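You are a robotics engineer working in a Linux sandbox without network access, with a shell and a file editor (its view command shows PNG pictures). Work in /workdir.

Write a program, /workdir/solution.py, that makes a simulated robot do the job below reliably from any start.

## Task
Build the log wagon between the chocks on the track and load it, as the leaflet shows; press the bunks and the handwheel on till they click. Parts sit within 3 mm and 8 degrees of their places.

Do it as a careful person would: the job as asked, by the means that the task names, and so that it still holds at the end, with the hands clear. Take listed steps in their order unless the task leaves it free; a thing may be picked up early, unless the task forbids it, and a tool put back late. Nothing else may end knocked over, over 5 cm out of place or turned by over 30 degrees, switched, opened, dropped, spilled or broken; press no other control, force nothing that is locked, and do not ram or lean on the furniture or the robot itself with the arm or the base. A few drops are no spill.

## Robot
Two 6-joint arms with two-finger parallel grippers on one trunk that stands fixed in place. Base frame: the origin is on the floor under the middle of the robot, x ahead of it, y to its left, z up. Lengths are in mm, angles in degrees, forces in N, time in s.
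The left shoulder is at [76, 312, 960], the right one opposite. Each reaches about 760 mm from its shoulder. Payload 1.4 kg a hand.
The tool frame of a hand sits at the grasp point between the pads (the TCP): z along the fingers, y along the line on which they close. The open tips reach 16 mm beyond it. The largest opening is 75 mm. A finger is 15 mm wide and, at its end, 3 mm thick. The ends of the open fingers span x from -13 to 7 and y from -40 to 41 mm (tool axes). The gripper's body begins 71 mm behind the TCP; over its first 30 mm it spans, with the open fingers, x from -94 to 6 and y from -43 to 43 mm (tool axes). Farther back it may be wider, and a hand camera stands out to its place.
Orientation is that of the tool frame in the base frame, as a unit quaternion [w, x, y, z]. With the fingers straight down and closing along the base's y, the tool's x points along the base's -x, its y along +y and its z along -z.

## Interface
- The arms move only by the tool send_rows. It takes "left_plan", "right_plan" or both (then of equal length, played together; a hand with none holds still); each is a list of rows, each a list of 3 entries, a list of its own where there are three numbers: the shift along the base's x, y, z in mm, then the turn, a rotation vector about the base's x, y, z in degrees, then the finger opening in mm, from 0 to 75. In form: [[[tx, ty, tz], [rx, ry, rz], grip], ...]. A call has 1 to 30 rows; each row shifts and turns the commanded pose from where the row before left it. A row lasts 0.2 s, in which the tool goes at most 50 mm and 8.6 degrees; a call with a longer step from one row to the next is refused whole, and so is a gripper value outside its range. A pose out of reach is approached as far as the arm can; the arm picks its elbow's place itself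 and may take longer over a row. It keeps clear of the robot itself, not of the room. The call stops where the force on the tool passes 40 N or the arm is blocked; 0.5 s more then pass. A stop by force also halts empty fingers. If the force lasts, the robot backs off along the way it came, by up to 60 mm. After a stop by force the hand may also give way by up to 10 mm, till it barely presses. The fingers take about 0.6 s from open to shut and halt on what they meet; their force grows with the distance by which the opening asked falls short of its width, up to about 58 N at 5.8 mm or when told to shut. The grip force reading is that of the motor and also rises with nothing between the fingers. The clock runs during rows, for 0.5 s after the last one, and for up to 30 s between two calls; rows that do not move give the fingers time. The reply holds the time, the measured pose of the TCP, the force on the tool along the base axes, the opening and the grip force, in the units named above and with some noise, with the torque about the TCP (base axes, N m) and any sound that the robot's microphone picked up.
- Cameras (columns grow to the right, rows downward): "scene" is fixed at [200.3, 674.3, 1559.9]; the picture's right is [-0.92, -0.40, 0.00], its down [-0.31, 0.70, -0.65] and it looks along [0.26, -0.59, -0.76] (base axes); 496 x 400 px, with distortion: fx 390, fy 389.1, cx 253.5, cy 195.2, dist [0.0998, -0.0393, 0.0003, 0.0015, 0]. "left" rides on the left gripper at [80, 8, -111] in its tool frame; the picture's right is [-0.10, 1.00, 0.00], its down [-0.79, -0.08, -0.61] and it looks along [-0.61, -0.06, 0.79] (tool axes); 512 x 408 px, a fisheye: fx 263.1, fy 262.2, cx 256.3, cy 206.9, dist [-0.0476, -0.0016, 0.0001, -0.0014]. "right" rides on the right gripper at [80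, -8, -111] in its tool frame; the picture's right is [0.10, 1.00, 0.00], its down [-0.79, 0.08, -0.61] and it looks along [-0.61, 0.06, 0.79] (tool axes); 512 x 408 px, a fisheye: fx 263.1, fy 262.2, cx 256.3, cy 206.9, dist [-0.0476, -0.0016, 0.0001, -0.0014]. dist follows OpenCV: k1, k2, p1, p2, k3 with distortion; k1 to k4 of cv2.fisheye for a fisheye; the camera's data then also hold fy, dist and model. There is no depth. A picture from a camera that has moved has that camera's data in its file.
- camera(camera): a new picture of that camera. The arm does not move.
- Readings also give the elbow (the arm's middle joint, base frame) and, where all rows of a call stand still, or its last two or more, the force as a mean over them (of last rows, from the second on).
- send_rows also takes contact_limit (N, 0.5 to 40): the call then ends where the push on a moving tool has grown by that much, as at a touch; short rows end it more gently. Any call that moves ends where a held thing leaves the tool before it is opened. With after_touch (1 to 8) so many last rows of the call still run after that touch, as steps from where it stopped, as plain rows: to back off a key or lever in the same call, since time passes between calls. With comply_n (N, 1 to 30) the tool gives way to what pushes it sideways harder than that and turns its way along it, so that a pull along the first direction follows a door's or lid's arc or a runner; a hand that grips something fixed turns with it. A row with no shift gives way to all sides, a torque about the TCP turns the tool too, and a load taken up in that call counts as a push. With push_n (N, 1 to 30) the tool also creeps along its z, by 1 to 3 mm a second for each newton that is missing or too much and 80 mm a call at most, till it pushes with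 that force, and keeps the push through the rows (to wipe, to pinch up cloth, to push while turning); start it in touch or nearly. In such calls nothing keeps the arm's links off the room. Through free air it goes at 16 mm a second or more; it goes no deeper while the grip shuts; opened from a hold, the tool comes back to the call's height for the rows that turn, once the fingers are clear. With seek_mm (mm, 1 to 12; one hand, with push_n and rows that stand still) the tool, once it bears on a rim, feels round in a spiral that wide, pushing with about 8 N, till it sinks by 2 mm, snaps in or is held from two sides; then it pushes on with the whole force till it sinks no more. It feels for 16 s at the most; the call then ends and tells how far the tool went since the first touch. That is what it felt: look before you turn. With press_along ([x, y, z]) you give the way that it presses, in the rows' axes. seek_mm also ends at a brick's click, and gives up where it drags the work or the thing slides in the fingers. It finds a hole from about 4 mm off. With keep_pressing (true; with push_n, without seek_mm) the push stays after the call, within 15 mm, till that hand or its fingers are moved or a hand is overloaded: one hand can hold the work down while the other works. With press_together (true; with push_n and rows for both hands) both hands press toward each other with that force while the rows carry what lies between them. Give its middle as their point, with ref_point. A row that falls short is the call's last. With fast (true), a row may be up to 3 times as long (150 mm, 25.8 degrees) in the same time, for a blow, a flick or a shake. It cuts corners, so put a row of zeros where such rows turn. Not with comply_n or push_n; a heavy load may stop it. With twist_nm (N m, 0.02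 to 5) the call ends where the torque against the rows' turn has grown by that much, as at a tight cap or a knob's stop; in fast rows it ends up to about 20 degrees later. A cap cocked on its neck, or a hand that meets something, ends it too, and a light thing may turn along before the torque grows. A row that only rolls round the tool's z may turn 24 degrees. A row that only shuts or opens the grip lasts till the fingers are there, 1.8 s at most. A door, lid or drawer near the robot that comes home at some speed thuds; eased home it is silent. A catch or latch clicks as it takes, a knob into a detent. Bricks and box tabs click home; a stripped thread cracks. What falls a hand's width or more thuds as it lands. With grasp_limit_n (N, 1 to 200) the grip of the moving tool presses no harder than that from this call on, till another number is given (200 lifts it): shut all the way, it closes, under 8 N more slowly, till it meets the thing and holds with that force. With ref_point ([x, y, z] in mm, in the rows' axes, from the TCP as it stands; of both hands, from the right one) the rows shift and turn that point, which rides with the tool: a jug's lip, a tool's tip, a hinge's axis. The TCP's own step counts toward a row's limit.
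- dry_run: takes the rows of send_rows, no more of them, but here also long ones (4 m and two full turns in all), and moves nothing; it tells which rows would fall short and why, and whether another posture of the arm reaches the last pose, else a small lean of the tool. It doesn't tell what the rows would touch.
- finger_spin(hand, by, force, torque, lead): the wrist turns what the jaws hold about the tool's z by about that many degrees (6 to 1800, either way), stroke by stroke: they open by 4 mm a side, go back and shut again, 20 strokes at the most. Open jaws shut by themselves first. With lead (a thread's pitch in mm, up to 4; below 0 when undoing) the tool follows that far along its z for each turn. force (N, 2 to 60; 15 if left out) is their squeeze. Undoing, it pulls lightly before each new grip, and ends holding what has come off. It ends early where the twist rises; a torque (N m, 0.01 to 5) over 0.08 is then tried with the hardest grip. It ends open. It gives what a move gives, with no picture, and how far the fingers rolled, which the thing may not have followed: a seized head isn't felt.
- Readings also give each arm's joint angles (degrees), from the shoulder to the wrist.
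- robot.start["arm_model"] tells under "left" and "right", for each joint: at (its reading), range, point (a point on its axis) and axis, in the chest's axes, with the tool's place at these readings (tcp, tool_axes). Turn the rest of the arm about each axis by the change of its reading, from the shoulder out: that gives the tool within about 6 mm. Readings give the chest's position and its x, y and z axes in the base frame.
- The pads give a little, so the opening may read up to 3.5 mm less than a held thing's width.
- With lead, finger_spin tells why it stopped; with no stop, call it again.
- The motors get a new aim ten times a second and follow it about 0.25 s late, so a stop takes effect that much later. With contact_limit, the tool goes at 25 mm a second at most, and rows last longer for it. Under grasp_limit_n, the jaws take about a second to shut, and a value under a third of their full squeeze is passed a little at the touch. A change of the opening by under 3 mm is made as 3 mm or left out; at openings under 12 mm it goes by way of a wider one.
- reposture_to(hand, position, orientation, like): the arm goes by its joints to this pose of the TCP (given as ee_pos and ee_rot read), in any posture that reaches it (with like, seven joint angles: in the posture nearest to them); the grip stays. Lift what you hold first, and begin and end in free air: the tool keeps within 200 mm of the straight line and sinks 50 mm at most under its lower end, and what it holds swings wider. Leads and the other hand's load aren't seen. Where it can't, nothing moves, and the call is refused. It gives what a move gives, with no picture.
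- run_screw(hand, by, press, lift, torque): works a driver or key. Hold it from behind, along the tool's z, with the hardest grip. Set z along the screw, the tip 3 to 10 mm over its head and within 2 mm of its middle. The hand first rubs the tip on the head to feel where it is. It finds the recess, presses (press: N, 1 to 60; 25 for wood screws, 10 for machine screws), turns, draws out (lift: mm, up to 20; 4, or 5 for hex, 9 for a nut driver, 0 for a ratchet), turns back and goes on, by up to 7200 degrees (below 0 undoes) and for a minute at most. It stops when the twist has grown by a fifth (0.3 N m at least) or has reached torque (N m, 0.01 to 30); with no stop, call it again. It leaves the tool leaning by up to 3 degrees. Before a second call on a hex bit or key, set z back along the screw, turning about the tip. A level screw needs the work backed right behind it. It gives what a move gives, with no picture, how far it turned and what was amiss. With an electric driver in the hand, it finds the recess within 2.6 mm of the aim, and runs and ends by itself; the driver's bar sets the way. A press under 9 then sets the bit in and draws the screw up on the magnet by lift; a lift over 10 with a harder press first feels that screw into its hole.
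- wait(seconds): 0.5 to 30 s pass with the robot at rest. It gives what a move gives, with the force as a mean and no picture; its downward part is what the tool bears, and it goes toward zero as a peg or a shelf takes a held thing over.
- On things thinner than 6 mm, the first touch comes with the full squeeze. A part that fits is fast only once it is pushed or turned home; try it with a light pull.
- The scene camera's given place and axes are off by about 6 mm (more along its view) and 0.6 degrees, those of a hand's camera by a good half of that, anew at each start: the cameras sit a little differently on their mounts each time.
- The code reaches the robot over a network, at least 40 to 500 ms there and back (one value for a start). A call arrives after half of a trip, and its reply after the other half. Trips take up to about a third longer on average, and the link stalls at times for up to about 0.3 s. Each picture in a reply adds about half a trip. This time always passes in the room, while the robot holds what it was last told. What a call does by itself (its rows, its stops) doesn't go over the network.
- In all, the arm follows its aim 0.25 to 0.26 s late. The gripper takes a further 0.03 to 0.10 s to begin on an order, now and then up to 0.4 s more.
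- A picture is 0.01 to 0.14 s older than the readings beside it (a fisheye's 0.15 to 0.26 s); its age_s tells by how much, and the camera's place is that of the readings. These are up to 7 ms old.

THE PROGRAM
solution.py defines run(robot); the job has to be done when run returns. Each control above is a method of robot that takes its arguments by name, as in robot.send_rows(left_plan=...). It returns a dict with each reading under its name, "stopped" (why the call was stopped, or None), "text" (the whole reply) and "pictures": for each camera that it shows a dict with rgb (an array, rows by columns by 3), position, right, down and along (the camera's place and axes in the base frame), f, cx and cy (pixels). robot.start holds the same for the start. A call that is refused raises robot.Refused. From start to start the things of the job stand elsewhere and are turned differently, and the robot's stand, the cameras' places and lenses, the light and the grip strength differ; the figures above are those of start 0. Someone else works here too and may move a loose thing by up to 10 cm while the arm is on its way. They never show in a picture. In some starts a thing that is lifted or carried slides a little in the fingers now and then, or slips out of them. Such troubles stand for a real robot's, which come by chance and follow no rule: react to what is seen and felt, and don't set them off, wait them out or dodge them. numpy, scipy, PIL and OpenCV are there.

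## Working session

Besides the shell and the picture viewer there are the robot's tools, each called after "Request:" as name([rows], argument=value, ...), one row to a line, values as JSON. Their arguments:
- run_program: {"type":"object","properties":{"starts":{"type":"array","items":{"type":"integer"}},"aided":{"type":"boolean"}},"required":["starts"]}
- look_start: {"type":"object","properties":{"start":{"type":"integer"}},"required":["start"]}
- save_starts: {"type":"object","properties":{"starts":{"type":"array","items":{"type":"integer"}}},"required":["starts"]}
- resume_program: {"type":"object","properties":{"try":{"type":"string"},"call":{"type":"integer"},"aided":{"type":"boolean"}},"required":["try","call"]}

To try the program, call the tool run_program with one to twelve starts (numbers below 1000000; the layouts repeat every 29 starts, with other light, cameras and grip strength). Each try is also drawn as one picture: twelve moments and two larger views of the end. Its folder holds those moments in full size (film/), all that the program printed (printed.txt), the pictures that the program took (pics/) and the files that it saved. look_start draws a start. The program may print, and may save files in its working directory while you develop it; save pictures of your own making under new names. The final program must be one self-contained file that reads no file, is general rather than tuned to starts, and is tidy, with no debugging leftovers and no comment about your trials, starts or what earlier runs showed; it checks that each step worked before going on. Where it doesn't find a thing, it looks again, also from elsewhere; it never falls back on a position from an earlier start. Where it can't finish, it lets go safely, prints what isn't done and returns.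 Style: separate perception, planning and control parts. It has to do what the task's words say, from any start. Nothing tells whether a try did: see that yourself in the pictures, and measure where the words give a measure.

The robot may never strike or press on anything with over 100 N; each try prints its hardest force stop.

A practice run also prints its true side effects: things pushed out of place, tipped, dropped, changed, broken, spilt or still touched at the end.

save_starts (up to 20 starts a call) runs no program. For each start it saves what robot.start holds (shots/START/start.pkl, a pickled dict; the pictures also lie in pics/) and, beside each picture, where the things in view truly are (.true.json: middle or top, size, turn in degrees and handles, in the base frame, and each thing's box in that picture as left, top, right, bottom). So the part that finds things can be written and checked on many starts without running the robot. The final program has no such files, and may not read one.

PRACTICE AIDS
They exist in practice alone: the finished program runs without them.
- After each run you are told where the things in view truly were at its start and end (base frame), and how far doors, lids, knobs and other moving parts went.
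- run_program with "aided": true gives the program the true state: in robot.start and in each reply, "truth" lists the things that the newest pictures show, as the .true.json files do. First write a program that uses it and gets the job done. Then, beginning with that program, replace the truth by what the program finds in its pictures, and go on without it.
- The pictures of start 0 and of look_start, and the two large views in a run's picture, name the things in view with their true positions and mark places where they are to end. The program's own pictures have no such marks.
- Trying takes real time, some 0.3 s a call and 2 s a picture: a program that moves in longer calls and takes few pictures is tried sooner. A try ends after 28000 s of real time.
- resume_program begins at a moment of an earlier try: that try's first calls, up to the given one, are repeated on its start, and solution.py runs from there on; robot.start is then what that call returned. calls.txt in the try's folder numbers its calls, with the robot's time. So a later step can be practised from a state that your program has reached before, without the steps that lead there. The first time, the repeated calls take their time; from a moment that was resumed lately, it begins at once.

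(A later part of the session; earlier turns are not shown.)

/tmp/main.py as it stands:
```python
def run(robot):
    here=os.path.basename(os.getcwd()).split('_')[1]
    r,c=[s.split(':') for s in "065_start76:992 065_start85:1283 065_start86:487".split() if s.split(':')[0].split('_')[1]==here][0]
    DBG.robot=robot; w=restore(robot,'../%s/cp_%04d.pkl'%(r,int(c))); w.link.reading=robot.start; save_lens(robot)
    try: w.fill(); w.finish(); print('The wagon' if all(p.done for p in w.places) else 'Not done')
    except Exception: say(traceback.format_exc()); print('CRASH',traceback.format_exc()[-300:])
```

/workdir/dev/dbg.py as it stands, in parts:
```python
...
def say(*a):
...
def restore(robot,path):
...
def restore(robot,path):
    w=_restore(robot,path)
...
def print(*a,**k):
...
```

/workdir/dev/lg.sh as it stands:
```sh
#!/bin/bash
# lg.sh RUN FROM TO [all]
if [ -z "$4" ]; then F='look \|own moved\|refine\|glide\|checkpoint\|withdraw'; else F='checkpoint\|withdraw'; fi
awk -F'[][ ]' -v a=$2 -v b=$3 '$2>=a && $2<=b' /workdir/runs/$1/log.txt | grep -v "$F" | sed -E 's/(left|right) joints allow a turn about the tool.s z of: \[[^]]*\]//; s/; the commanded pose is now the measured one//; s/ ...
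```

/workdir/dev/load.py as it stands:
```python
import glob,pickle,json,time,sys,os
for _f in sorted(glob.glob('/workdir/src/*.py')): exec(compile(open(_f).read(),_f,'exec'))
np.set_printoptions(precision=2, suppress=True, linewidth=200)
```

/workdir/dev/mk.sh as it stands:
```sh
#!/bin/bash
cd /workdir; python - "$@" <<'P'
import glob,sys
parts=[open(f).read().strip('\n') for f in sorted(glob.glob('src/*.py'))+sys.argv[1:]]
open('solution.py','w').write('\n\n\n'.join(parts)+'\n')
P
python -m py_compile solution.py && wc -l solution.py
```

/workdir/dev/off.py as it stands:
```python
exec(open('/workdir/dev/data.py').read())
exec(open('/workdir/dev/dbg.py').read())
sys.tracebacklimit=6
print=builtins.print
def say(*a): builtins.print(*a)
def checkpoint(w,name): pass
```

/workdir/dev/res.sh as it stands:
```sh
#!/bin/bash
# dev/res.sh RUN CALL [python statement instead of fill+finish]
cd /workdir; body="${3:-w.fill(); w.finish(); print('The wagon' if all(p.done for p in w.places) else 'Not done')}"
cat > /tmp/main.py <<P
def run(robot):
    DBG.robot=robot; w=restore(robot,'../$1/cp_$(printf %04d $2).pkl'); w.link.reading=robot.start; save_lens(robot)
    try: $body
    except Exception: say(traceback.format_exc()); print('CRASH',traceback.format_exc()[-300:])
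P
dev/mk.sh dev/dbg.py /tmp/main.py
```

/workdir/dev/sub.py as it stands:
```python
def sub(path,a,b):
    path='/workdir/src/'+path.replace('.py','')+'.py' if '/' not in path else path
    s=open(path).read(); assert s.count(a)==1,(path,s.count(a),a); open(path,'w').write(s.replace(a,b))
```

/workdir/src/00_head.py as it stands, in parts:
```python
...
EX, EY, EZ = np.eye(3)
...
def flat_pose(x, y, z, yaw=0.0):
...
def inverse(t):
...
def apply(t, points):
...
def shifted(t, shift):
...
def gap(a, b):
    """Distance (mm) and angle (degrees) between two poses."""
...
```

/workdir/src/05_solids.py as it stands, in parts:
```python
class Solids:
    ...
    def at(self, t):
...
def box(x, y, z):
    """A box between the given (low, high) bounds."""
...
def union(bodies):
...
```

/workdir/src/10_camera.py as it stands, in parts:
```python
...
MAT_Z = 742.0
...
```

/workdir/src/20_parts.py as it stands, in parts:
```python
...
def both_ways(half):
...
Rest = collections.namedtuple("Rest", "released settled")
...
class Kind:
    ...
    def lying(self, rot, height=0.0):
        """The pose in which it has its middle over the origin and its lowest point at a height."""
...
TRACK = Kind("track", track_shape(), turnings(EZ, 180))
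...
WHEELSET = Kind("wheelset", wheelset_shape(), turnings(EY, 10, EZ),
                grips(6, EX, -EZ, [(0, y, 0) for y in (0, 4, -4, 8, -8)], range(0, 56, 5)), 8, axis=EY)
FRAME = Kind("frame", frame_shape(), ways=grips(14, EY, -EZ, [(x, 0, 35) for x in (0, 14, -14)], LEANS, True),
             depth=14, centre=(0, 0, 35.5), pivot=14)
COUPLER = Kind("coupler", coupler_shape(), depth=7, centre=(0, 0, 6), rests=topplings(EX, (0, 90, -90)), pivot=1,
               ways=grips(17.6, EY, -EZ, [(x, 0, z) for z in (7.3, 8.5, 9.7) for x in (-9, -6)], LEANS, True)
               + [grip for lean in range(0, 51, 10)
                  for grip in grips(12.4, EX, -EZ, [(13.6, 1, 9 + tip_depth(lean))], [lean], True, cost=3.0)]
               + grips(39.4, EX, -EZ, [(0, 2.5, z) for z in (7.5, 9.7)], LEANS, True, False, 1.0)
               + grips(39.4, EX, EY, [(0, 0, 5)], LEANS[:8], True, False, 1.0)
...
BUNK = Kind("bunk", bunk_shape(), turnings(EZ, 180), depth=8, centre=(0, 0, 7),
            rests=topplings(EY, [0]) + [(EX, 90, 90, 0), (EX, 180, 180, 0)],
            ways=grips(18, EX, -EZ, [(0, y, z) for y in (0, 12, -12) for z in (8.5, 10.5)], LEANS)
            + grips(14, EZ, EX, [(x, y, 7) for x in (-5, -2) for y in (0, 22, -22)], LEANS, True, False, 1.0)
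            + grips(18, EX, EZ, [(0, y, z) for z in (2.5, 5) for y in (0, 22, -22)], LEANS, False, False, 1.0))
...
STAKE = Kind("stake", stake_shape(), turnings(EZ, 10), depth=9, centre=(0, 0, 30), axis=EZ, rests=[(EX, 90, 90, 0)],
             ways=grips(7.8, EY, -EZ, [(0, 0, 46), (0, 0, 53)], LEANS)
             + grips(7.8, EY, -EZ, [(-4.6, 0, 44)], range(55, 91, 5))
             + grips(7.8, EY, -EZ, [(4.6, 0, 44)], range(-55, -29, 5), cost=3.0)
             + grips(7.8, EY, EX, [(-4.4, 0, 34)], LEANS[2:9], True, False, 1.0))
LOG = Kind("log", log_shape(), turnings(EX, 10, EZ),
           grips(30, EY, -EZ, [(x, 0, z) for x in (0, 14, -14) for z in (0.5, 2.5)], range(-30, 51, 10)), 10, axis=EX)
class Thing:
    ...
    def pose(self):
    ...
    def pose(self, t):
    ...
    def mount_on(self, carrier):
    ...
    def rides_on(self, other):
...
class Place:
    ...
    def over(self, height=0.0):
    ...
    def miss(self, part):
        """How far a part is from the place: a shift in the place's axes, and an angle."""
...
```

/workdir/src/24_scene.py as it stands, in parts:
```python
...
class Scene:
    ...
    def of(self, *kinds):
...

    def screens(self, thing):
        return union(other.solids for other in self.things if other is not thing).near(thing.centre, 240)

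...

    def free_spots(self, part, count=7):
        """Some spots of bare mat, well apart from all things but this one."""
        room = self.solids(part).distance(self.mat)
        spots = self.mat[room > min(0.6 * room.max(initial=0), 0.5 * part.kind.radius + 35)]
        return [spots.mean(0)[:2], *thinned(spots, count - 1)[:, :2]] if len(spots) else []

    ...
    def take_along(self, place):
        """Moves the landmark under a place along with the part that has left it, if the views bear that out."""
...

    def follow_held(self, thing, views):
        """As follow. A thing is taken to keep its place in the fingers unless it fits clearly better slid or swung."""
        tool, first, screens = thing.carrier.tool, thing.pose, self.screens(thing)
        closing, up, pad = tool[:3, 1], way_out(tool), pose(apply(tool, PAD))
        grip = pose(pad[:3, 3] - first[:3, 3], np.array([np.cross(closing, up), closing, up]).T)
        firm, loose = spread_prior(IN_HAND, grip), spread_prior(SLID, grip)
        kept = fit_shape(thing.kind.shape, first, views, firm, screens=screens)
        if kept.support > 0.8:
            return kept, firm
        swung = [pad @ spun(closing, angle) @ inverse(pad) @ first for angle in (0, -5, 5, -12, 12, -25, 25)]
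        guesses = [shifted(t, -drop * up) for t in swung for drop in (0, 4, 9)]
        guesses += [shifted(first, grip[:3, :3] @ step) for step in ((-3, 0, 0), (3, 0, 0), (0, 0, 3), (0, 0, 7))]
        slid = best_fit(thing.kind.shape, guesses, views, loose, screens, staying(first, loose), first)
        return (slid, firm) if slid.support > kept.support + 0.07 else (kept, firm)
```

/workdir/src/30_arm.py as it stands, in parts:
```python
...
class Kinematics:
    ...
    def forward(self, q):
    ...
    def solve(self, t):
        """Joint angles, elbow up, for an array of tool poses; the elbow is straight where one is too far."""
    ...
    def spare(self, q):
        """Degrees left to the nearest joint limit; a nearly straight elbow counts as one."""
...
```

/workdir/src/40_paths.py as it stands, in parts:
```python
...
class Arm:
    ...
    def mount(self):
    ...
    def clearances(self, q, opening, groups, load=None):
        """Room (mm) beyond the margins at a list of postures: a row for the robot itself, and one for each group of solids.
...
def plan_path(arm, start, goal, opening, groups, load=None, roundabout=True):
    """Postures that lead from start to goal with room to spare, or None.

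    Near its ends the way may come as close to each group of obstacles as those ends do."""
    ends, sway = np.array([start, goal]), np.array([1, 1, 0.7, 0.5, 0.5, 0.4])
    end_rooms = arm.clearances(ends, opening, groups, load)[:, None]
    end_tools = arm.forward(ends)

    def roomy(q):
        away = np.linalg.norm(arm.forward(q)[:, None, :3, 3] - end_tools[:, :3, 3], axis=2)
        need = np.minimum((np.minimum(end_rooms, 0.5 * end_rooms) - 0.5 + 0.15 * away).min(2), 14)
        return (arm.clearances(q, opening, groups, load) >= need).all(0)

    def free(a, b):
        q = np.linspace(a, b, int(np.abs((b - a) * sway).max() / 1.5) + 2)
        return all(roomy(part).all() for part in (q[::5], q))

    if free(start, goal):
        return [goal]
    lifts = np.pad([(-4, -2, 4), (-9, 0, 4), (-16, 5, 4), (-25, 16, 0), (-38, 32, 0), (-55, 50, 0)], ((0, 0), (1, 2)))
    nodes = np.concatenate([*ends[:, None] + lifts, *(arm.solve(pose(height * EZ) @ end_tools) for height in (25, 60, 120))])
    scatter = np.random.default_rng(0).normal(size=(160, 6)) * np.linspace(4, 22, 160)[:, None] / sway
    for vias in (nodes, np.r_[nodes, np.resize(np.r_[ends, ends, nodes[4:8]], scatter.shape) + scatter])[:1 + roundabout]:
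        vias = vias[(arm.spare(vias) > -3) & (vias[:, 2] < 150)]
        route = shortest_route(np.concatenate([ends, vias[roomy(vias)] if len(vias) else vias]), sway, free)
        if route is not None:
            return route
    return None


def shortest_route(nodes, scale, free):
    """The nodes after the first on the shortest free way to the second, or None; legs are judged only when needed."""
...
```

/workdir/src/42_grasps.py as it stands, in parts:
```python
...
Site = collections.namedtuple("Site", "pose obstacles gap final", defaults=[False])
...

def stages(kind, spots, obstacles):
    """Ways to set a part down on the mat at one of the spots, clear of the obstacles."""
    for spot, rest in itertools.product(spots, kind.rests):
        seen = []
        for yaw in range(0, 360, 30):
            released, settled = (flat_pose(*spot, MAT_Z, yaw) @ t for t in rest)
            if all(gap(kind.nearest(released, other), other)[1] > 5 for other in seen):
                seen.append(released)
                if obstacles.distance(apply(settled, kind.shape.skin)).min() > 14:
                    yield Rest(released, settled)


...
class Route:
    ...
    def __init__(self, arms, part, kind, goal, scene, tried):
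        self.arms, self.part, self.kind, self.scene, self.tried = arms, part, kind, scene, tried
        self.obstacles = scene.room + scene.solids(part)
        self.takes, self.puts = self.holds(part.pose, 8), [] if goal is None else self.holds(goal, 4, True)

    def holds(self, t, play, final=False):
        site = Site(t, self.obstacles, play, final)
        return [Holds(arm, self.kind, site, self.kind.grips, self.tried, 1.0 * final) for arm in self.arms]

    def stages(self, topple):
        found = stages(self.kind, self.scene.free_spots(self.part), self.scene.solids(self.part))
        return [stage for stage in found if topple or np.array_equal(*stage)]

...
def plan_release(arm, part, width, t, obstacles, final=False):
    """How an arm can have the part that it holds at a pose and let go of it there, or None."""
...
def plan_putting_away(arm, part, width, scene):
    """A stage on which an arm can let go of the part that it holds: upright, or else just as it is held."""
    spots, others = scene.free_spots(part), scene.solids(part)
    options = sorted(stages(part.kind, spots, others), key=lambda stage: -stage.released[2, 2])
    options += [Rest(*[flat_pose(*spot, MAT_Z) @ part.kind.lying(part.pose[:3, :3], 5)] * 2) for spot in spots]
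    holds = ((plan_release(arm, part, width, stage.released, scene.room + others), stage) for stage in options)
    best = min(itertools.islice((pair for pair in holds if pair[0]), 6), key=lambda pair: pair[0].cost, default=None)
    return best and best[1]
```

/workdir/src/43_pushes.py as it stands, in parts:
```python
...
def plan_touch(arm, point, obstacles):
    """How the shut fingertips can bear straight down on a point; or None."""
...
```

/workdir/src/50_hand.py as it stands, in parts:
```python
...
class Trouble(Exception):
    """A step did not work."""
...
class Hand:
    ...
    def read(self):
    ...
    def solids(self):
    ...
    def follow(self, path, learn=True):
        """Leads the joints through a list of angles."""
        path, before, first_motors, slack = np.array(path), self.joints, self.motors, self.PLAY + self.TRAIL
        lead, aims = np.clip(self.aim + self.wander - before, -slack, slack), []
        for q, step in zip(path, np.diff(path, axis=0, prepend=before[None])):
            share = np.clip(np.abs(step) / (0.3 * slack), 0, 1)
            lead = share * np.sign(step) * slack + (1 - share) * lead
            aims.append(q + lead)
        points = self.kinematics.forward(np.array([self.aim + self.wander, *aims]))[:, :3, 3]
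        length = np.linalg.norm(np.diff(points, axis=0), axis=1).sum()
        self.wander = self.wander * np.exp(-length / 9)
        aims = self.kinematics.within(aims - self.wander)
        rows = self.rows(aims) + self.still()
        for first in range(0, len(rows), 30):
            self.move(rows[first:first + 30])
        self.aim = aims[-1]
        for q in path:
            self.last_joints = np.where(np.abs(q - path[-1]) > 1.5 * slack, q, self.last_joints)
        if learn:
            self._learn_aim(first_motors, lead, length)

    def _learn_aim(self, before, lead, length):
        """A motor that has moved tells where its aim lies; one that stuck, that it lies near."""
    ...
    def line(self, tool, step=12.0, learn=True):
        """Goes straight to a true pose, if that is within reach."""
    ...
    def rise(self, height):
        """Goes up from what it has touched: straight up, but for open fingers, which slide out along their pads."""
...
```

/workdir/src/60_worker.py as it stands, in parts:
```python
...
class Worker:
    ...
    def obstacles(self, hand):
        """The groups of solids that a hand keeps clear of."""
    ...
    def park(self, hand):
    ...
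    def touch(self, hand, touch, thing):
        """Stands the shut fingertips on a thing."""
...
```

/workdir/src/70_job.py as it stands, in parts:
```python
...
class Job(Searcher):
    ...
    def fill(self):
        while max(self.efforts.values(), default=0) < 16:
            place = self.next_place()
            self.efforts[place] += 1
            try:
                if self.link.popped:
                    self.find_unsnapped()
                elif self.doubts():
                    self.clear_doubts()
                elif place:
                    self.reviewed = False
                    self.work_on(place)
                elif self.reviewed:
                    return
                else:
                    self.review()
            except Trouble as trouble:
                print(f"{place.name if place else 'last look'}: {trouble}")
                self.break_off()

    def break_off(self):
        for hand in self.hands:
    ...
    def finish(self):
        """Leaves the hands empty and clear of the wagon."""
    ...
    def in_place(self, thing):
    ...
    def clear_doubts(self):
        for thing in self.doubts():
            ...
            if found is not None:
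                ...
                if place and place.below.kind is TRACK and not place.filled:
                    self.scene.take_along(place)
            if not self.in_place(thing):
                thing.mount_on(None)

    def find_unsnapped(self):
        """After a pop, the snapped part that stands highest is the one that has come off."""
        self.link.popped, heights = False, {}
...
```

```bash
cd /workdir && python - <<'P'
exec(open('/workdir/dev/sub.py').read())
sub('40_paths','''    Near its ends the way may come as close to each group of obstacles as those ends do."""
    ends, sway = np.array([start, goal]), np.array([1, 1, 0.7, 0.5, 0.5, 0.4])
    end_rooms = arm.clearances(ends, opening, groups, load)[:, None]
    end_tools = arm.forward(ends)

    def roomy(q):
        away = np.linalg.norm(arm.forward(q)[:, None, :3, 3] - end_tools[:, :3, 3], axis=2)
        need = np.minimum((np.minimum(end_rooms, 0.5 * end_rooms) - 0.5 + 0.15 * away).min(2), 14)
        return (arm.clearances(q, opening, groups, load) >= need).all(0)

    def free(a, b):
        q = np.linspace(a, b, int(np.abs((b - a) * sway).max() / 1.5) + 2)
        return all(roomy(part).all() for part in (q[::5], q))

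    if free(start, goal):
        return [goal]
    lifts = np.pad([(-4, -2, 4), (-9, 0, 4), (-16, 5, 4), (-25, 16, 0), (-38, 32, 0), (-55, 50, 0)], ((0, 0), (1, 2)))
    nodes = np.concatenate([*ends[:, None] + lifts, *(arm.solve(pose(height * EZ) @ end_tools) for height in (25, 60, 120))])
    scatter = np.random.default_rng(0).normal(size=(160, 6)) * np.linspace(4, 22, 160)[:, None] / sway
    for vias in (nodes, np.r_[nodes, np.resize(np.r_[ends, ends, nodes[4:8]], scatter.shape) + scatter])[:1 + roundabout]:
        vias = vias[(arm.spare(vias) > -3) & (vias[:, 2] < 150)]
        route = shortest_route(np.concatenate([ends, vias[roomy(vias)] if len(vias) else vias]), sway, free)
        if route is not None:
            return route
    return None
''','''    Near its ends the way may come as close to each group of obstacles as those ends do. If it can, it keeps
    a wider berth but straight above them, since the arm strays from its way as it swings."""
    ends, sway = np.array([start, goal]), np.array([1, 1, 0.7, 0.5, 0.5, 0.4])
    end_rooms = arm.clearances(ends, opening, groups, load)[:, None]
    end_tools, marks = arm.forward(ends), np.array([np.eye(4)[3], arm.mount[:, 3]]).T

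    def roomy(q, berth):
        offsets = (arm.forward(q)[:, None] - end_tools) @ marks
        away, aside = np.linalg.norm(offsets[..., 0], axis=2), np.linalg.norm(offsets[:, :, :2], axis=2).max(2)
        need = np.minimum(np.minimum(end_rooms, 0.5 * end_rooms) - 0.5 + 0.15 * away, 14) + np.minimum(0.3 * aside, berth)
        return (arm.clearances(q, opening, groups, load) >= need.min(2)).all(0)

    def free(a, b, berth):
        q = np.linspace(a, b, int(np.abs((b - a) * sway).max() / 1.5) + 2)
        return all(roomy(part, berth).all() for part in (q[::5], q))

    lifts = np.pad([(-4, -2, 4), (-9, 0, 4), (-16, 5, 4), (-25, 16, 0), (-38, 32, 0), (-55, 50, 0)], ((0, 0), (1, 2)))
    nodes = np.concatenate([*ends[:, None] + lifts, *(arm.solve(pose(height * EZ) @ end_tools) for height in (25, 60, 120))])
    scatter = np.random.default_rng(0).normal(size=(160, 6)) * np.linspace(4, 22, 160)[:, None] / sway
    scatter += np.resize(np.r_[ends, ends, nodes[4:8]], scatter.shape)
    for vias, berth in ((nodes, 12), (nodes, 0), (np.r_[nodes, scatter], 0))[:2 + roundabout]:
        if free(start, goal, berth):
            return [goal]
        vias = vias[(arm.spare(vias) > -3) & (vias[:, 2] < 150)]
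        route = shortest_route(np.r_[ends, vias[roomy(vias, berth)] if len(vias) else vias], sway, lambda *leg: free(*leg, berth))
        if route is not None:
            return route
    return None
''')
sub('50_hand','''        """Leads the joints through a list of angles."""''','''        """Leads the joints through a list of angles. Where the arm turns out to bear on something, it goes back."""''')
sub('50_hand','''        if learn:
            self._learn_aim(first_motors, lead, length)
''','''        if learn and np.linalg.norm(self.force) > 16 and gap(self.read, self.kinematics.forward(path[-1]))[0] > 7:
            self.follow([*path[-2::-1], before], learn=False)
            raise Trouble(f"the {self.side} arm has met something")
        if learn:
            self._learn_aim(first_motors, lead, length)
''')
sub('42_grasps','''        site = Site(t, self.obstacles, play, final)
''','''        site = Site(t, self.obstacles + self.riders.at(t @ inverse(self.part.pose)), play, final)
''')
sub('42_grasps','''        self.obstacles = scene.room + scene.solids(part)
''','''        self.obstacles, self.riders = scene.room + scene.solids(part), scene.riders(part)
''')
sub('24_scene','''    def screens(self, thing):''','''    def riders(self, part):
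        """The solids of what rides on a part."""
        return union(thing.solids for thing in self.things if thing is not part and thing.rides_on(part))

    def screens(self, thing):''')
sub('70_job','''    except Trouble as trouble:
        print(trouble)
    finally:
        job.finish()
''','''    except Exception as error:
        print("The work broke off:", error)
    job.finish()
''')
P
sed -n 1,80p src/05_solids.py; cat src/43_pushes.py
```

```text
class Solids:
    """A body made of boxes and cylinders (round about their own z)."""

    def __init__(self, poses=(), halves=(), round_=()):
        self.poses = np.array(poses, float).reshape(-1, 4, 4)
        self.halves = np.array(halves, float).reshape(-1, 3)
        self.round = np.array(round_, bool).reshape(-1)

    def __add__(self, other):
        return Solids(np.concatenate([self.poses, other.poses]), np.concatenate([self.halves, other.halves]),
                      np.concatenate([self.round, other.round]))

    def __len__(self):
        return len(self.round)

    def at(self, t):
        return Solids(t @ self.poses, self.halves, self.round)

    def grown(self, margin):
        return Solids(self.poses, self.halves + margin, self.round)

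    def near(self, point, radius):
        keep = self.distances(np.array([point]))[0] < radius
        return Solids(self.poses[keep], self.halves[keep], self.round[keep])

    def _local(self, points):
        rots = self.poses[:, :3, :3]
        flat = points @ rots.transpose(1, 0, 2).reshape(3, -1)
        return flat.reshape(len(points), len(self), 3) - np.einsum("mi,mij->mj", self.poses[:, :3, 3], rots)

    def distances(self, points):
        """Signed distance of each point from each solid."""
        local = self._local(points)
        over = np.abs(local) - self.halves
        over[:, self.round, 0] = np.hypot(local[:, self.round, 0], local[:, self.round, 1]) - self.halves[self.round, 0]
        over[:, self.round, 1] = -1e3
        return np.sqrt((np.maximum(over, 0) ** 2).sum(2)) + np.minimum(over.max(2), 0)

    def distance(self, points):
        return self.distances(points).min(1) if len(self) else np.full(len(points), 1e3)

    def hides(self, points, eye, skin=0.25):
        """Whether the line of sight from the eye to each point passes through the body."""
        if not len(self) or not len(points):
            return np.zeros(len(points), bool)
        start, half = self._local(points), self.halves - skin
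        step = self._local(eye[None]) - start
        step[np.abs(step) < 1e-9] = 1e-9
        a, b = (-half - start) / step, (half - start) / step
        enter, leave = np.minimum(a, b).max(2), np.maximum(a, b).min(2)
        s, d = start[:, self.round, :2], step[:, self.round, :2]
        dd, sd = (d * d).sum(2), (s * d).sum(2)
        square = sd * sd - dd * ((s * s).sum(2) - half[self.round, 0] ** 2)
        root = np.sqrt(np.maximum(square, 0))
        enter[:, self.round] = np.maximum(enter[:, self.round], np.where(square > 0, (-sd - root) / dd, 2))
        leave[:, self.round] = np.minimum(leave[:, self.round], (-sd + root) / dd)
        return ((enter < leave) & (leave > 0) & (enter < 1)).any(1)


def box(x, y, z):
    """A box between the given (low, high) bounds."""
    low, high = np.sort(np.array([x, y, z], float), 1).T
    return Solids([pose((low + high) / 2)], [(high - low) / 2], [False])


def cylinder(a, b, radius):
    a, b = np.array(a, float), np.array(b, float)
    z = unit(b - a)
    x = unit(np.cross(EY if abs(z[1]) < 0.9 else EZ, z))
    return Solids([pose((a + b) / 2, np.array([x, np.cross(z, x), z]).T)],
                  [(radius, radius, np.linalg.norm(b - a) / 2)], [True])


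def union(bodies):
    return sum(bodies, Solids())


def spaced(half, step):
    count = max(2, int(round(2 * half / step)))
    return ((np.arange(count) + 0.5) / count * 2 - 1) * half
# ======================================================================================================
# Planning: steadying the wagon with the shut fingertips
# ======================================================================================================

TIP_CORNERS = np.array([(x, y, 16.0) for x in (-4.5, 6.5) for y in (-2.4, 2.4)])
Touch = collections.namedtuple("Touch", "cost arm tool tip")


def touches(arm, point, yaws, leans, rolls, corners=TIP_CORNERS):
    """Ways to stand the lowest of some corners of the tool on a point, the most upright and least stretched first."""
    bearing = np.degrees(np.arctan2(*(point - arm.base)[1::-1]))
    yaw, lean, roll = np.radians(np.array(list(itertools.product(bearing + np.array(yaws), leans, rolls))).T)
    tools = np.tile(np.eye(4), (len(yaw), 1, 1))
    tools[:, :3, :3] = turns(EZ, yaw) @ turns(EY, -lean) @ DOWN @ turns(EZ, roll)
    heights = tools[:, 2, :3] @ corners.T
    weights = np.exp(heights.min(1, keepdims=True) - heights)
    tips = weights / weights.sum(1, keepdims=True) @ corners
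    tools[:, :3, 3] = point - np.einsum("nij,nj->ni", tools[:, :3, :3], tips)
    q = arm.solve(tools)
    spare = arm.spare(q)
    costs = (lean / 0.45) ** 2 + (np.maximum(16 - spare, 0) / 9) ** 2 + (np.maximum(q[:, 0] - 45, 0) / 12) ** 2
    return [Touch(costs[k], arm, tools[k], tips[k]) for k in np.argsort(costs) if spare[k] > -3 and q[k, 0] < 67]


def first_roomy(options, obstacles, shifts, need, opening=0.0, load=None):
    """The first of the touches that has room with its tool at each of these shifts, or None."""
    for first in range(0, len(options), 60):
        left = options[first:first + 60]
        for shift in shifts:
            if left:
                arm = left[0].arm
                q = arm.solve(pose(shift) @ np.array([touch.tool for touch in left]))
                fine = (arm.clearance(q, opening, obstacles, load) > need) & (arm.spare(q) > -4)
                left = list(itertools.compress(left, fine))
        if left:
            return left[0]
    return None


def plan_touch(arm, point, obstacles):
    """How the shut fingertips can bear straight down on a point; or None."""
    options = touches(arm, point, range(-180, 180, 30), range(0, 51, 10), range(-180, 180, 20))
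    return first_roomy(options, obstacles, np.outer((4, 12, HOVER), EZ), 2)


def top_of(solids, point):
    """The highest point of the solids over a point, or None."""
    points = point + np.outer(np.arange(45, -10, -0.5), EZ)
    return next(iter(points[solids.distance(points) < 0]), None)


def plan_snapping(arm, other, place, scene):
    """How one arm holds the part in a place, and how the other's fingertips bear on the wagon's other half; or None."""
    part, solids = place.part, scene.solids()
    ways = [grip for grip in part.kind.grips if grip.fitting]
    holds = Holds(arm, part.kind, Site(part.pose, scene.room + solids, 5), ways, leeway=1.0)
    spots = apply(place.below.part.pose, [(-np.sign(place.own[0, 3]) * x, 0, DECK_Z) for x in (AXLE_X, 22)])
    for hold in sorted(filter(None, map(holds.best, range(len(ways)))), key=lambda hold: hold.cost + hold.grip.cost)[:6]:
        pressing = union(arm.solids(arm.solve(shifted(hold.tool, height * EZ)), hold.opening) for height in (0, HOVER))
        for spot in spots:
            touch = plan_touch(other, top_of(solids, spot), scene.room + solids + pressing.grown(ARMS_APART))
            if touch:
                return hold, touch
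    return None
```

```bash
cd /workdir && python - <<'P'
exec(open('/workdir/dev/sub.py').read())
sub('70_job','''                    self.scene.take_along(place)
            if not self.in_place(thing):
                thing.mount_on(None)
''','''                    self.scene.take_along(place)
                if place and thing.kind is FRAME and thing.carrier:
                    self.scene.roll_along(place)
            if not self.in_place(thing):
                thing.mount_on(None)
''')
sub('24_scene','''    def follow_held(self, thing, views):''','''    def roll_along(self, place):
        """A frame that is well out of its place but stands as high as there has rolled away on its wheelsets."""
        ahead, _, above = place.miss(place.part)[0]
        for wheelset in self.of(WHEELSET) if abs(ahead) > 10 and abs(above) < 4 else ():
            wheelset.pose = place.part.pose @ inverse(place.over()) @ wheelset.pose

    def follow_held(self, thing, views):''')
P
ls runs/074_start152/cp_* | head -12 | tr '\n' ' '; ls runs/074_start164/cp_* | tr '\n' ' ' | sed 's/runs.074_start164.//g'
cat > /tmp/push.py <<'P'
def push(w,length):
    frame=w.scene.of(FRAME)[0]; h=w.left; w.park(w.right); kept=frame.pose.copy()
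    t=plan_touch(h.arm,apply(frame.pose,(10,-19,46)),w.scene.room+w.scene.solids())
    w.touch(h,t,frame); h.line(shifted(h.tool,-13*EZ),3,learn=False)
    h.line(shifted(h.tool,frame.pose[:3,0]*(27+length)),3,learn=False); say('PUSHED',h.force); h.line(shifted(h.tool,-frame.pose[:3,0]*8),3,learn=False); h.rise(70); w.park(h)
P
cat >> dev/dbg.py <<'P'
_plan_path=plan_path
def plan_path(*a,**k):
    t0=time.process_time(); r=_plan_path(*a,**k); dt=time.process_time()-t0
    if dt>1.5 or r is None or len(r)>2: say('   PATH',r and len(r),'%.1fs'%dt)
    return r
P
cat /tmp/push.py >> dev/dbg.py; dev/res.sh 074_start152 301 "push(w,62); w.fill(); w.finish(); print('The wagon' if all(p.done for p in w.places) else 'Not done')"
```

```text
runs/074_start152/cp_0057.pkl runs/074_start152/cp_0100.pkl runs/074_start152/cp_0146.pkl runs/074_start152/cp_0166.pkl runs/074_start152/cp_0255.pkl runs/074_start152/cp_0301.pkl runs/074_start152/cp_0308.pkl runs/074_start152/cp_0416.pkl runs/074_start152/cp_0460.pkl runs/074_start152/cp_0486.pkl runs/074_start152/cp_0566.pkl runs/074_start152/cp_0594.pkl cp_0058.pkl cp_0081.pkl cp_0124.pkl cp_0170.pkl cp_0229.pkl cp_0258.pkl cp_0337.pkl cp_0354.pkl cp_0383.pkl cp_0429.pkl cp_0456.pkl cp_0504.pkl cp_0562.pkl cp_0608.pkl cp_0639.pkl cp_0700.pkl cp_0741.pkl cp_0784.pkl cp_0866.pkl cp_0924.pkl cp_0973.pkl cp_1004.pkl 3362 solution.py
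```

```bash
cd /workdir && grep RESULT runs/074_start164/log.txt | cut -c1-70 | head -8; dev/res.sh 074_start164 504 "push(w,62); w.fill(); w.finish(); print('The wagon' if all(p.done for p in w.places) else 'Not done')"
```

```text
[124 60s]    run RESULT left wheelset [ 0.46 -0.36  0.86] 0.6
[170 67s]    run RESULT right wheelset [-0.13  0.39 -0.22] 1.2
[229 85s]    run RESULT frame [-0.08 -0.07  0.59] 0.2
[337 117s]    run RESULT left coupler [-0.87  0.15 -0.  ] 7.0
[429 140s]    run RESULT right coupler [-0.74 -0.2  -0.1 ] 1.8
[504 150s]    run RESULT left bunk [-0.03 -0.07  0.3 ] 0.3
[562 159s]    run RESULT right bunk [ 0.17 -0.06  0.44] 0.3
[608 171s]    run RESULT handwheel [0.47 0.07 1.28] 0.3
3362 solution.py
```

Request:
resume_program(try="074_start164", call=504)

```text
start 164: the program ran to its end; ended at 5555 s after 1797 calls; force stops 0; side effects: wa frame on the floor; wa coupler on the floor; wa bunk on the floor; picture: runs/075_start164/film.png
truly, at the start (base frame, mm): wheelset middle [421.0, -128.0, 764.0], turned 0.0 degrees; wheelset middle [458.0, -215.0, 768.0], turned -89.0 degrees; wagon frame middle [560.0, 365.0, 785.0], turned 2.0 degrees; knuckle coupler middle [586.0, 270.0, 756.0], turned 93.0 degrees; knuckle coupler middle [638.0, 292.0, 756.0], turned -86.0 degrees; stake middle [441.0, 273.0, 783.0], turned -88.0 degrees; stake middle [478.0, 274.0, 783.0], turned -88.0 degrees; stake middle [515.0, 275.0, 783.0], turned -88.0 degrees; stake middle [552.0, 276.0, 783.0], turned -88.0 degrees; log middle [654.0, -226.0, 765.0], turned -89.0 degrees; log middle [598.0, -227.0, 765.0], turned -89.0 degrees; log middle [542.0, -228.0, 765.0], turned -89.0 degrees; log bunk middle [459.0, -269.0, 757.0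], turned -89.0 degrees; log bunk middle [416.0, -355.0, 755.0], turned 169.0 degrees; brake handwheel middle [679.0, 220.0, 748.0], turned 70.0 degrees; wheel and log board middle [540.0, -228.0, 748.0], turned -89.0 degrees
truly, at the end (base frame, mm): wheelset middle [584.0, 101.0, 784.0], turned 90.0 degrees; wheelset middle [585.0, -2.0, 784.0], turned 90.0 degrees; wagon frame middle [477.0, -57.0, 26.0], turned 111.0 degrees; knuckle coupler middle [581.0, -129.0, 755.0], turned 89.0 degrees; stake middle [478.0, 274.0, 783.0], turned -88.0 degrees; stake middle [515.0, 275.0, 783.0], turned -88.0 degrees; stake middle [552.0, 276.0, 783.0], turned -88.0 degrees; log middle [654.0, -225.0, 765.0], turned -89.0 degrees; log middle [599.0, -227.0, 765.0], turned -89.0 degrees; log middle [543.0, -228.0, 765.0], turned -89.0 degrees; log bunk middle [424.0, 57.0, 749.0], turned 0.0 degrees; brake handwheel middle [679.0, 220.0, 748.0], turned 70.0 degrees; wagon frame board middle [561.0, 325.0, 752.0], turned -88.0 degrees; wheel and log board middle [541.0, -228.0, 748.0], turned -89.0 degrees; yellow duster middle [654.0, -463.0, 765.0], its own corners [[638.0, -499.0, 743.0], [530.0, -480.0, 747.0], [612.0, -467.0, 794.0], [772.0, -499.0, 744.0]], 27% lying open
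Not done
```

```bash
cd /workdir; W=200 dev/lg.sh 075_start164 504 1000 | grep -v "FORCE\| bear " | head -90
```

```text
519 PUSHED [-5.6 5.1 1.1]
520 CLIP left [ 0. 0. 19. 0. 0. 0.]
523 PLAN right bunk [ 443.58 -267.37 757. ] right cost 1.5 take [ 0.64 0.03 -0.77] 34 put [ 0.64 0. -0.77] 26 stage None 0.1s
536 take opening 16.8
536 PATH 3 0.2s
541 PRINT right bunk: the frame is not where it was
550 FIND frame 1 3 views -> [] 1
550 FIND frame 1 3 views -> [] 5
556 FIND frame 1 3 views -> [array([567.79, -6.28, 811.56])] 1
556 search [567.73 -5.36 776.07]
562 search [570.99 -58.24 782.51]
568 search [568.03 44.6 787.08]
580 let_go [-1.2 0.1 -1.7]
581 set_down None
581 put_away None
588 FIND bunk 1 3 views -> [array([408.34, 58.85, 749. ])] 0
588 search [408.44 58.87 742. ]
588 PLAN BLOCKERS left wheelset [('frame', array([567.79, -6.28, 811.56]))]
600 take opening 13.3
611 let_go [-0.7 -1.1 -1.7]
612 set_down None
613 >> send_rows {} None / heard: thud, thud, thud, thud
619 FIND frame 1 3 views -> [] 1
619 FIND frame 1 3 views -> [] 1
633 FIND frame 1 6 views -> [] 0
635 FIND frame 1 7 views -> [] 0
637 FIND frame 1 8 views -> [] 0
647 FIND frame 1 4 views -> [] 9
656 FIND frame 1 8 views -> [] 9
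671 FIND frame 1 14 views -> [] 9
684 FIND frame 1 6 views -> [] 9
688 FIND frame 1 8 views -> [] 9
702 FIND frame 1 15 views -> [] 9
719 FIND frame 1 8 views -> [] 9
727 FIND frame 1 12 views -> [] 7
743 FIND frame 1 16 views -> [] 9
761 FIND frame 1 8 views -> [] 9
770 FIND frame 1 12 views -> [] 9
787 FIND frame 1 16 views -> [] 9
787 search None
787 PLAN left wheelset [568.03 44.6 787.08] left cost 1.5 take [ 0.46 -0.13 -0.88] 22 put [ 0.42 -0.31 -0.85] 14 stage None 1.0s
797 PRINT left wheelset: the fingers shut to 0 mm on the wheelset
804 FIND wheelset 1 3 views -> [] 1
804 FIND wheelset 1 3 views -> [] 8
817 FIND wheelset 1 6 views -> [array([569.69, 103.32, 782.88])] 1
817 search [569.69 103.32 782.88]
817 PLAN right wheelset [570.99 -58.24 782.51] right cost 1.2 take [ 0.5 0.05 -0.87] 22 put [ 0.5 0.15 -0.85] 14 stage None 0.3s
830 take opening 4.6
858 align [-0.21 -0.15 9.62] 0.4
865 lower 4.5 [-0.13 -0.87 4.26] 0.7 [0.9 1.7 0.4]
870 lower 2 [-0.17 -0.67 1.03] 1.0 [1.6 1.1 0.4]
872 let_go [ 0.2 0.8 -1.1]
874 run RESULT right wheelset [-0.21 -0.52 0.18] 1.0
874 PLAN frame [370.62 -20.04 777.5 ] left cost 2.9 take [ 0.66 -0.38 -0.64] 30 put [-0. -0.77 -0.64] 22 stage None 0.1s
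878 PRINT frame: the frame is not where it was
885 FIND frame 1 3 views -> [] 1
885 FIND frame 1 3 views -> [] 1
899 FIND frame 1 6 views -> [] 0
901 FIND frame 1 7 views -> [] 0
903 FIND frame 1 8 views -> [] 0
913 FIND frame 1 4 views -> [] 9
922 FIND frame 1 8 views -> [] 9
937 FIND frame 1 14 views -> [] 9
950 FIND frame 1 6 views -> [] 9
954 FIND frame 1 8 views -> [] 9
968 FIND frame 1 15 views -> [] 9
985 FIND frame 1 8 views -> [] 9
993 FIND frame 1 12 views -> [] 9
```

View /workdir/runs/075_start164/film.png

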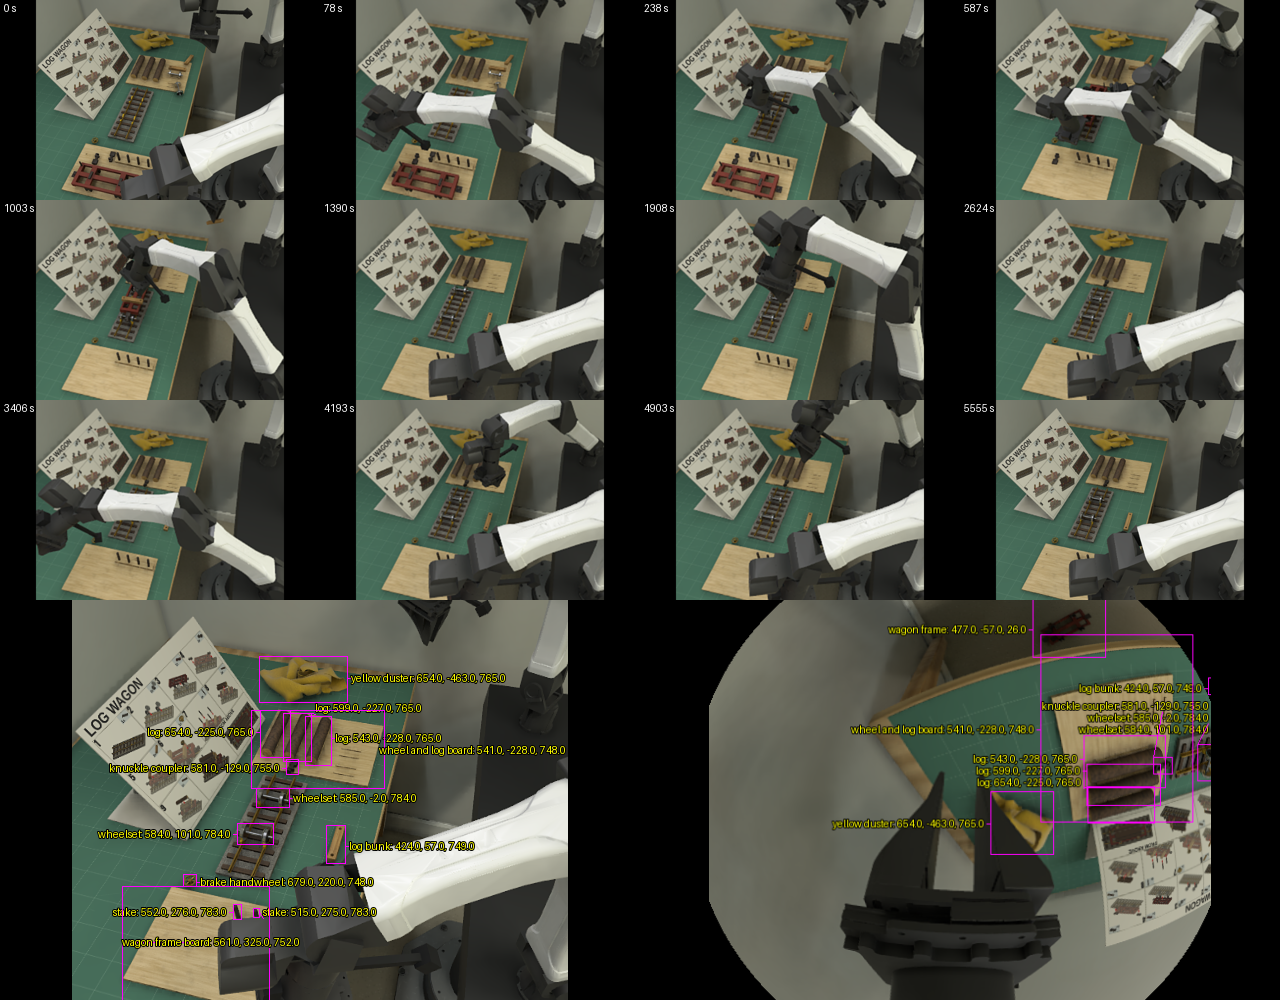

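```bash
cd /workdir && python - <<'P'
exec(open('/workdir/dev/sub.py').read())
sub('24_scene','''    def free_spots(self, part, count=7):''','''    def taken(self, part):
        """Where no bit of a part may be set down: among the other things, and near the table's edge."""
        return self.solids(part) + box((0, self.mat[:, 0].min(initial=1500) - 44), both_ways(1200), (600, 1000))

    def free_spots(self, part, count=7):''')
sub('42_grasps','''def stages(kind, spots, obstacles):
    """Ways to set a part down on the mat at one of the spots, clear of the obstacles."""
    for spot, rest in itertools.product(spots, kind.rests):''','''def stages(kind, spots, obstacles, rests):
    """Ways to set a part down on the mat at one of the spots, clear of the obstacles."""
    for spot, rest in itertools.product(spots, rests):''')
sub('42_grasps','self.scene.free_spots(self.part), self.scene.solids(self.part))','self.scene.free_spots(self.part), self.scene.taken(self.part), self.kind.rests)')
sub('42_grasps','''    spots, others = scene.free_spots(part), scene.solids(part)
    options = sorted(stages(part.kind, spots, others), key=lambda stage: -stage.released[2, 2])
    options += [Rest(*[flat_pose(*spot, MAT_Z) @ part.kind.lying(part.pose[:3, :3], 5)] * 2) for spot in spots]
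    holds = ((plan_release(arm, part, width, stage.released, scene.room + others), stage) for stage in options)
''','''    kind, spots, taken, obstacles = part.kind, scene.free_spots(part), scene.taken(part), scene.room + scene.solids(part)
    options = sorted(stages(kind, spots, taken, kind.rests), key=lambda stage: -stage.released[2, 2])
    options += stages(kind, spots, taken, [Rest(*[kind.lying(part.pose[:3, :3], 5)] * 2)])
    holds = ((plan_release(arm, part, width, stage.released, obstacles), stage) for stage in options)
''')
P
dev/mk.sh; grep -n "stages(" src/*.py; cat dev/data.py | head -20; cat > /tmp/a.py <<'P'
exec(open('/workdir/dev/off.py').read())
import glob
for run in ['074_start164','074_start152','070_start141','070_start127','070_start124','069_start87','069_start113','069_start115']:
    cps=sorted(glob.glob(f'/workdir/runs/{run}/cp_*.pkl')); w=restore(None,cps[0]); sc=w.scene
    print(run,'track',sc.of(TRACK)[0].pose[:2,3].round(),'mat x',sc.mat[:,0].min().round(),sc.mat[:,0].max().round(),'y',sc.mat[:,1].min().round(),sc.mat[:,1].max().round(),end=' ')
    for k in (FRAME,LOG,BUNK,WHEELSET,COUPLER,STAKE):
        p=sc.of(k)[0]; sp=sc.free_spots(p); print(k.name,len(list(stages(k,sp,sc.solids(p),k.rests))),'->',len(list(stages(k,sp,sc.taken(p),k.rests))),end='; ')
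    print()
P
python /tmp/a.py 2>&1 | tail -12
```

```text
3157 solution.py
src/42_grasps.py:105:def stages(kind, spots, obstacles, rests):
src/42_grasps.py:143:    def stages(self, topple):
src/42_grasps.py:144:        found = stages(self.kind, self.scene.free_spots(self.part), self.scene.taken(self.part), self.kind.rests)
src/42_grasps.py:153:        for stage in self.stages(False) if self.can_put(limit) and self.can_take() else ():
src/42_grasps.py:175:        for stage in self.stages(True) if self.can_take() else ():
src/42_grasps.py:196:    options = sorted(stages(kind, spots, taken, kind.rests), key=lambda stage: -stage.released[2, 2])
src/42_grasps.py:197:    options += stages(kind, spots, taken, [Rest(*[kind.lying(part.pose[:3, :3], 5)] * 2)])
exec(open('/workdir/dev/load.py').read())
def load_views(path):
    D=pickle.load(open(path,'rb')); V=[]; lens={}
    for i,d in enumerate(D['views']):
        if d['side'] not in lens: lens[d['side']]=Lens(d['picture'])
        v=View(d['picture'],lens[d['side']],d['opening']); v.pose,v.covariance,v.share,v.mount=d['pose'],d['cov'],d['share'],d['mount']; v.side=d['side']; v.tag=d['tag']; v.i=i; V.append(v)
    return D,V
def upright(v,scale=1.0,gamma=0.8,text=None,dots=()):
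    im=v.rgb[:,:,::-1]; im=(255*(im/255.)**gamma).astype(np.uint8)
    im=cv2.resize(cv2.rotate(im,cv2.ROTATE_180),None,fx=scale,fy=scale,interpolation=cv2.INTER_AREA if scale<1 else cv2.INTER_CUBIC)
    for px,col in dots:
        for q in ([511,407]-px+.5)*scale-.5: cv2.circle(im,tuple(np.round(q*16).astype(int)),12,col,-1,cv2.LINE_AA,4)
    cv2.putText(im,str(v.i) if text is None else text,(5,18),0,0.6,(0,255,255),2); return im
def crop(v,centre,half=48,sc=4,gamma=0.7,dots=(),text=None):
    u=np.round(v.project(centre)).astype(int)
    im=cv2.warpAffine(v.rgb[:,:,::-1],np.array([[-sc,0,sc*(u[0]+half)],[0,-sc,sc*(u[1]+half)]],float),(2*half*sc,2*half*sc),flags=cv2.INTER_CUBIC)
    im=(255*(im/255.)**gamma).astype(np.uint8)
    for px,col in dots:
        for q in (u+half-px)*sc: cv2.circle(im,tuple(np.round(q*16).astype(int)),14,col,-1,cv2.LINE_AA,4)
    cv2.putText(im,str(v.i) if text is None else text,(5,18),0,0.55,(0,255,255),2); return im
074_start164 track [569.  52.] mat x 369.0 469.0 y -78.0 232.0 frame 47 -> 8; log 28 -> 12; bunk 330 -> 276; wheelset 42 -> 36; coupler 588 -> 588; stake 84 -> 81; 
074_start152 track [591. 148.] mat x 391.0 491.0 y 8.0 298.0 frame 47 -> 10; log 26 -> 10; bunk 324 -> 270; wheelset 42 -> 36; coupler 588 -> 588; stake 84 -> 82; 
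070_start141 track [554. 105.] mat x 354.0 454.0 y -46.0 254.0 frame 43 -> 4; log 29 -> 12; bunk 318 -> 264; wheelset 42 -> 33; coupler 588 -> 588; stake 84 -> 81; 
070_start127 track [583.  49.] mat x 383.0 483.0 y -111.0 219.0 frame 43 -> 6; log 27 -> 8; bunk 324 -> 270; wheelset 42 -> 36; coupler 588 -> 588; stake 84 -> 82; 
070_start124 track [535.  -1.] mat x 335.0 435.0 y -131.0 149.0 frame 42 -> 4; log 26 -> 9; bunk 336 -> 282; wheelset 42 -> 36; coupler 588 -> 588; stake 84 -> 81; 
069_start87 track [583. 103.] mat x 383.0 483.0 y -47.0 233.0 frame 45 -> 10; log 25 -> 10; bunk 330 -> 294; wheelset 42 -> 36; coupler 588 -> 588; stake 84 -> 81; 
069_start113 track [456. -13.] mat x 257.0 357.0 y -153.0 137.0 frame 47 -> 10; log 26 -> 10; bunk 330 -> 276; wheelset 42 -> 36; coupler 588 -> 588; stake 84 -> 82; 
069_start115 track [420.  -3.] mat x 250.0 320.0 y -163.0 127.0 frame 15 -> 3; log 27 -> 9; bunk 336 -> 282; wheelset 42 -> 33; coupler 588 -> 588; stake 84 -> 81; 
```

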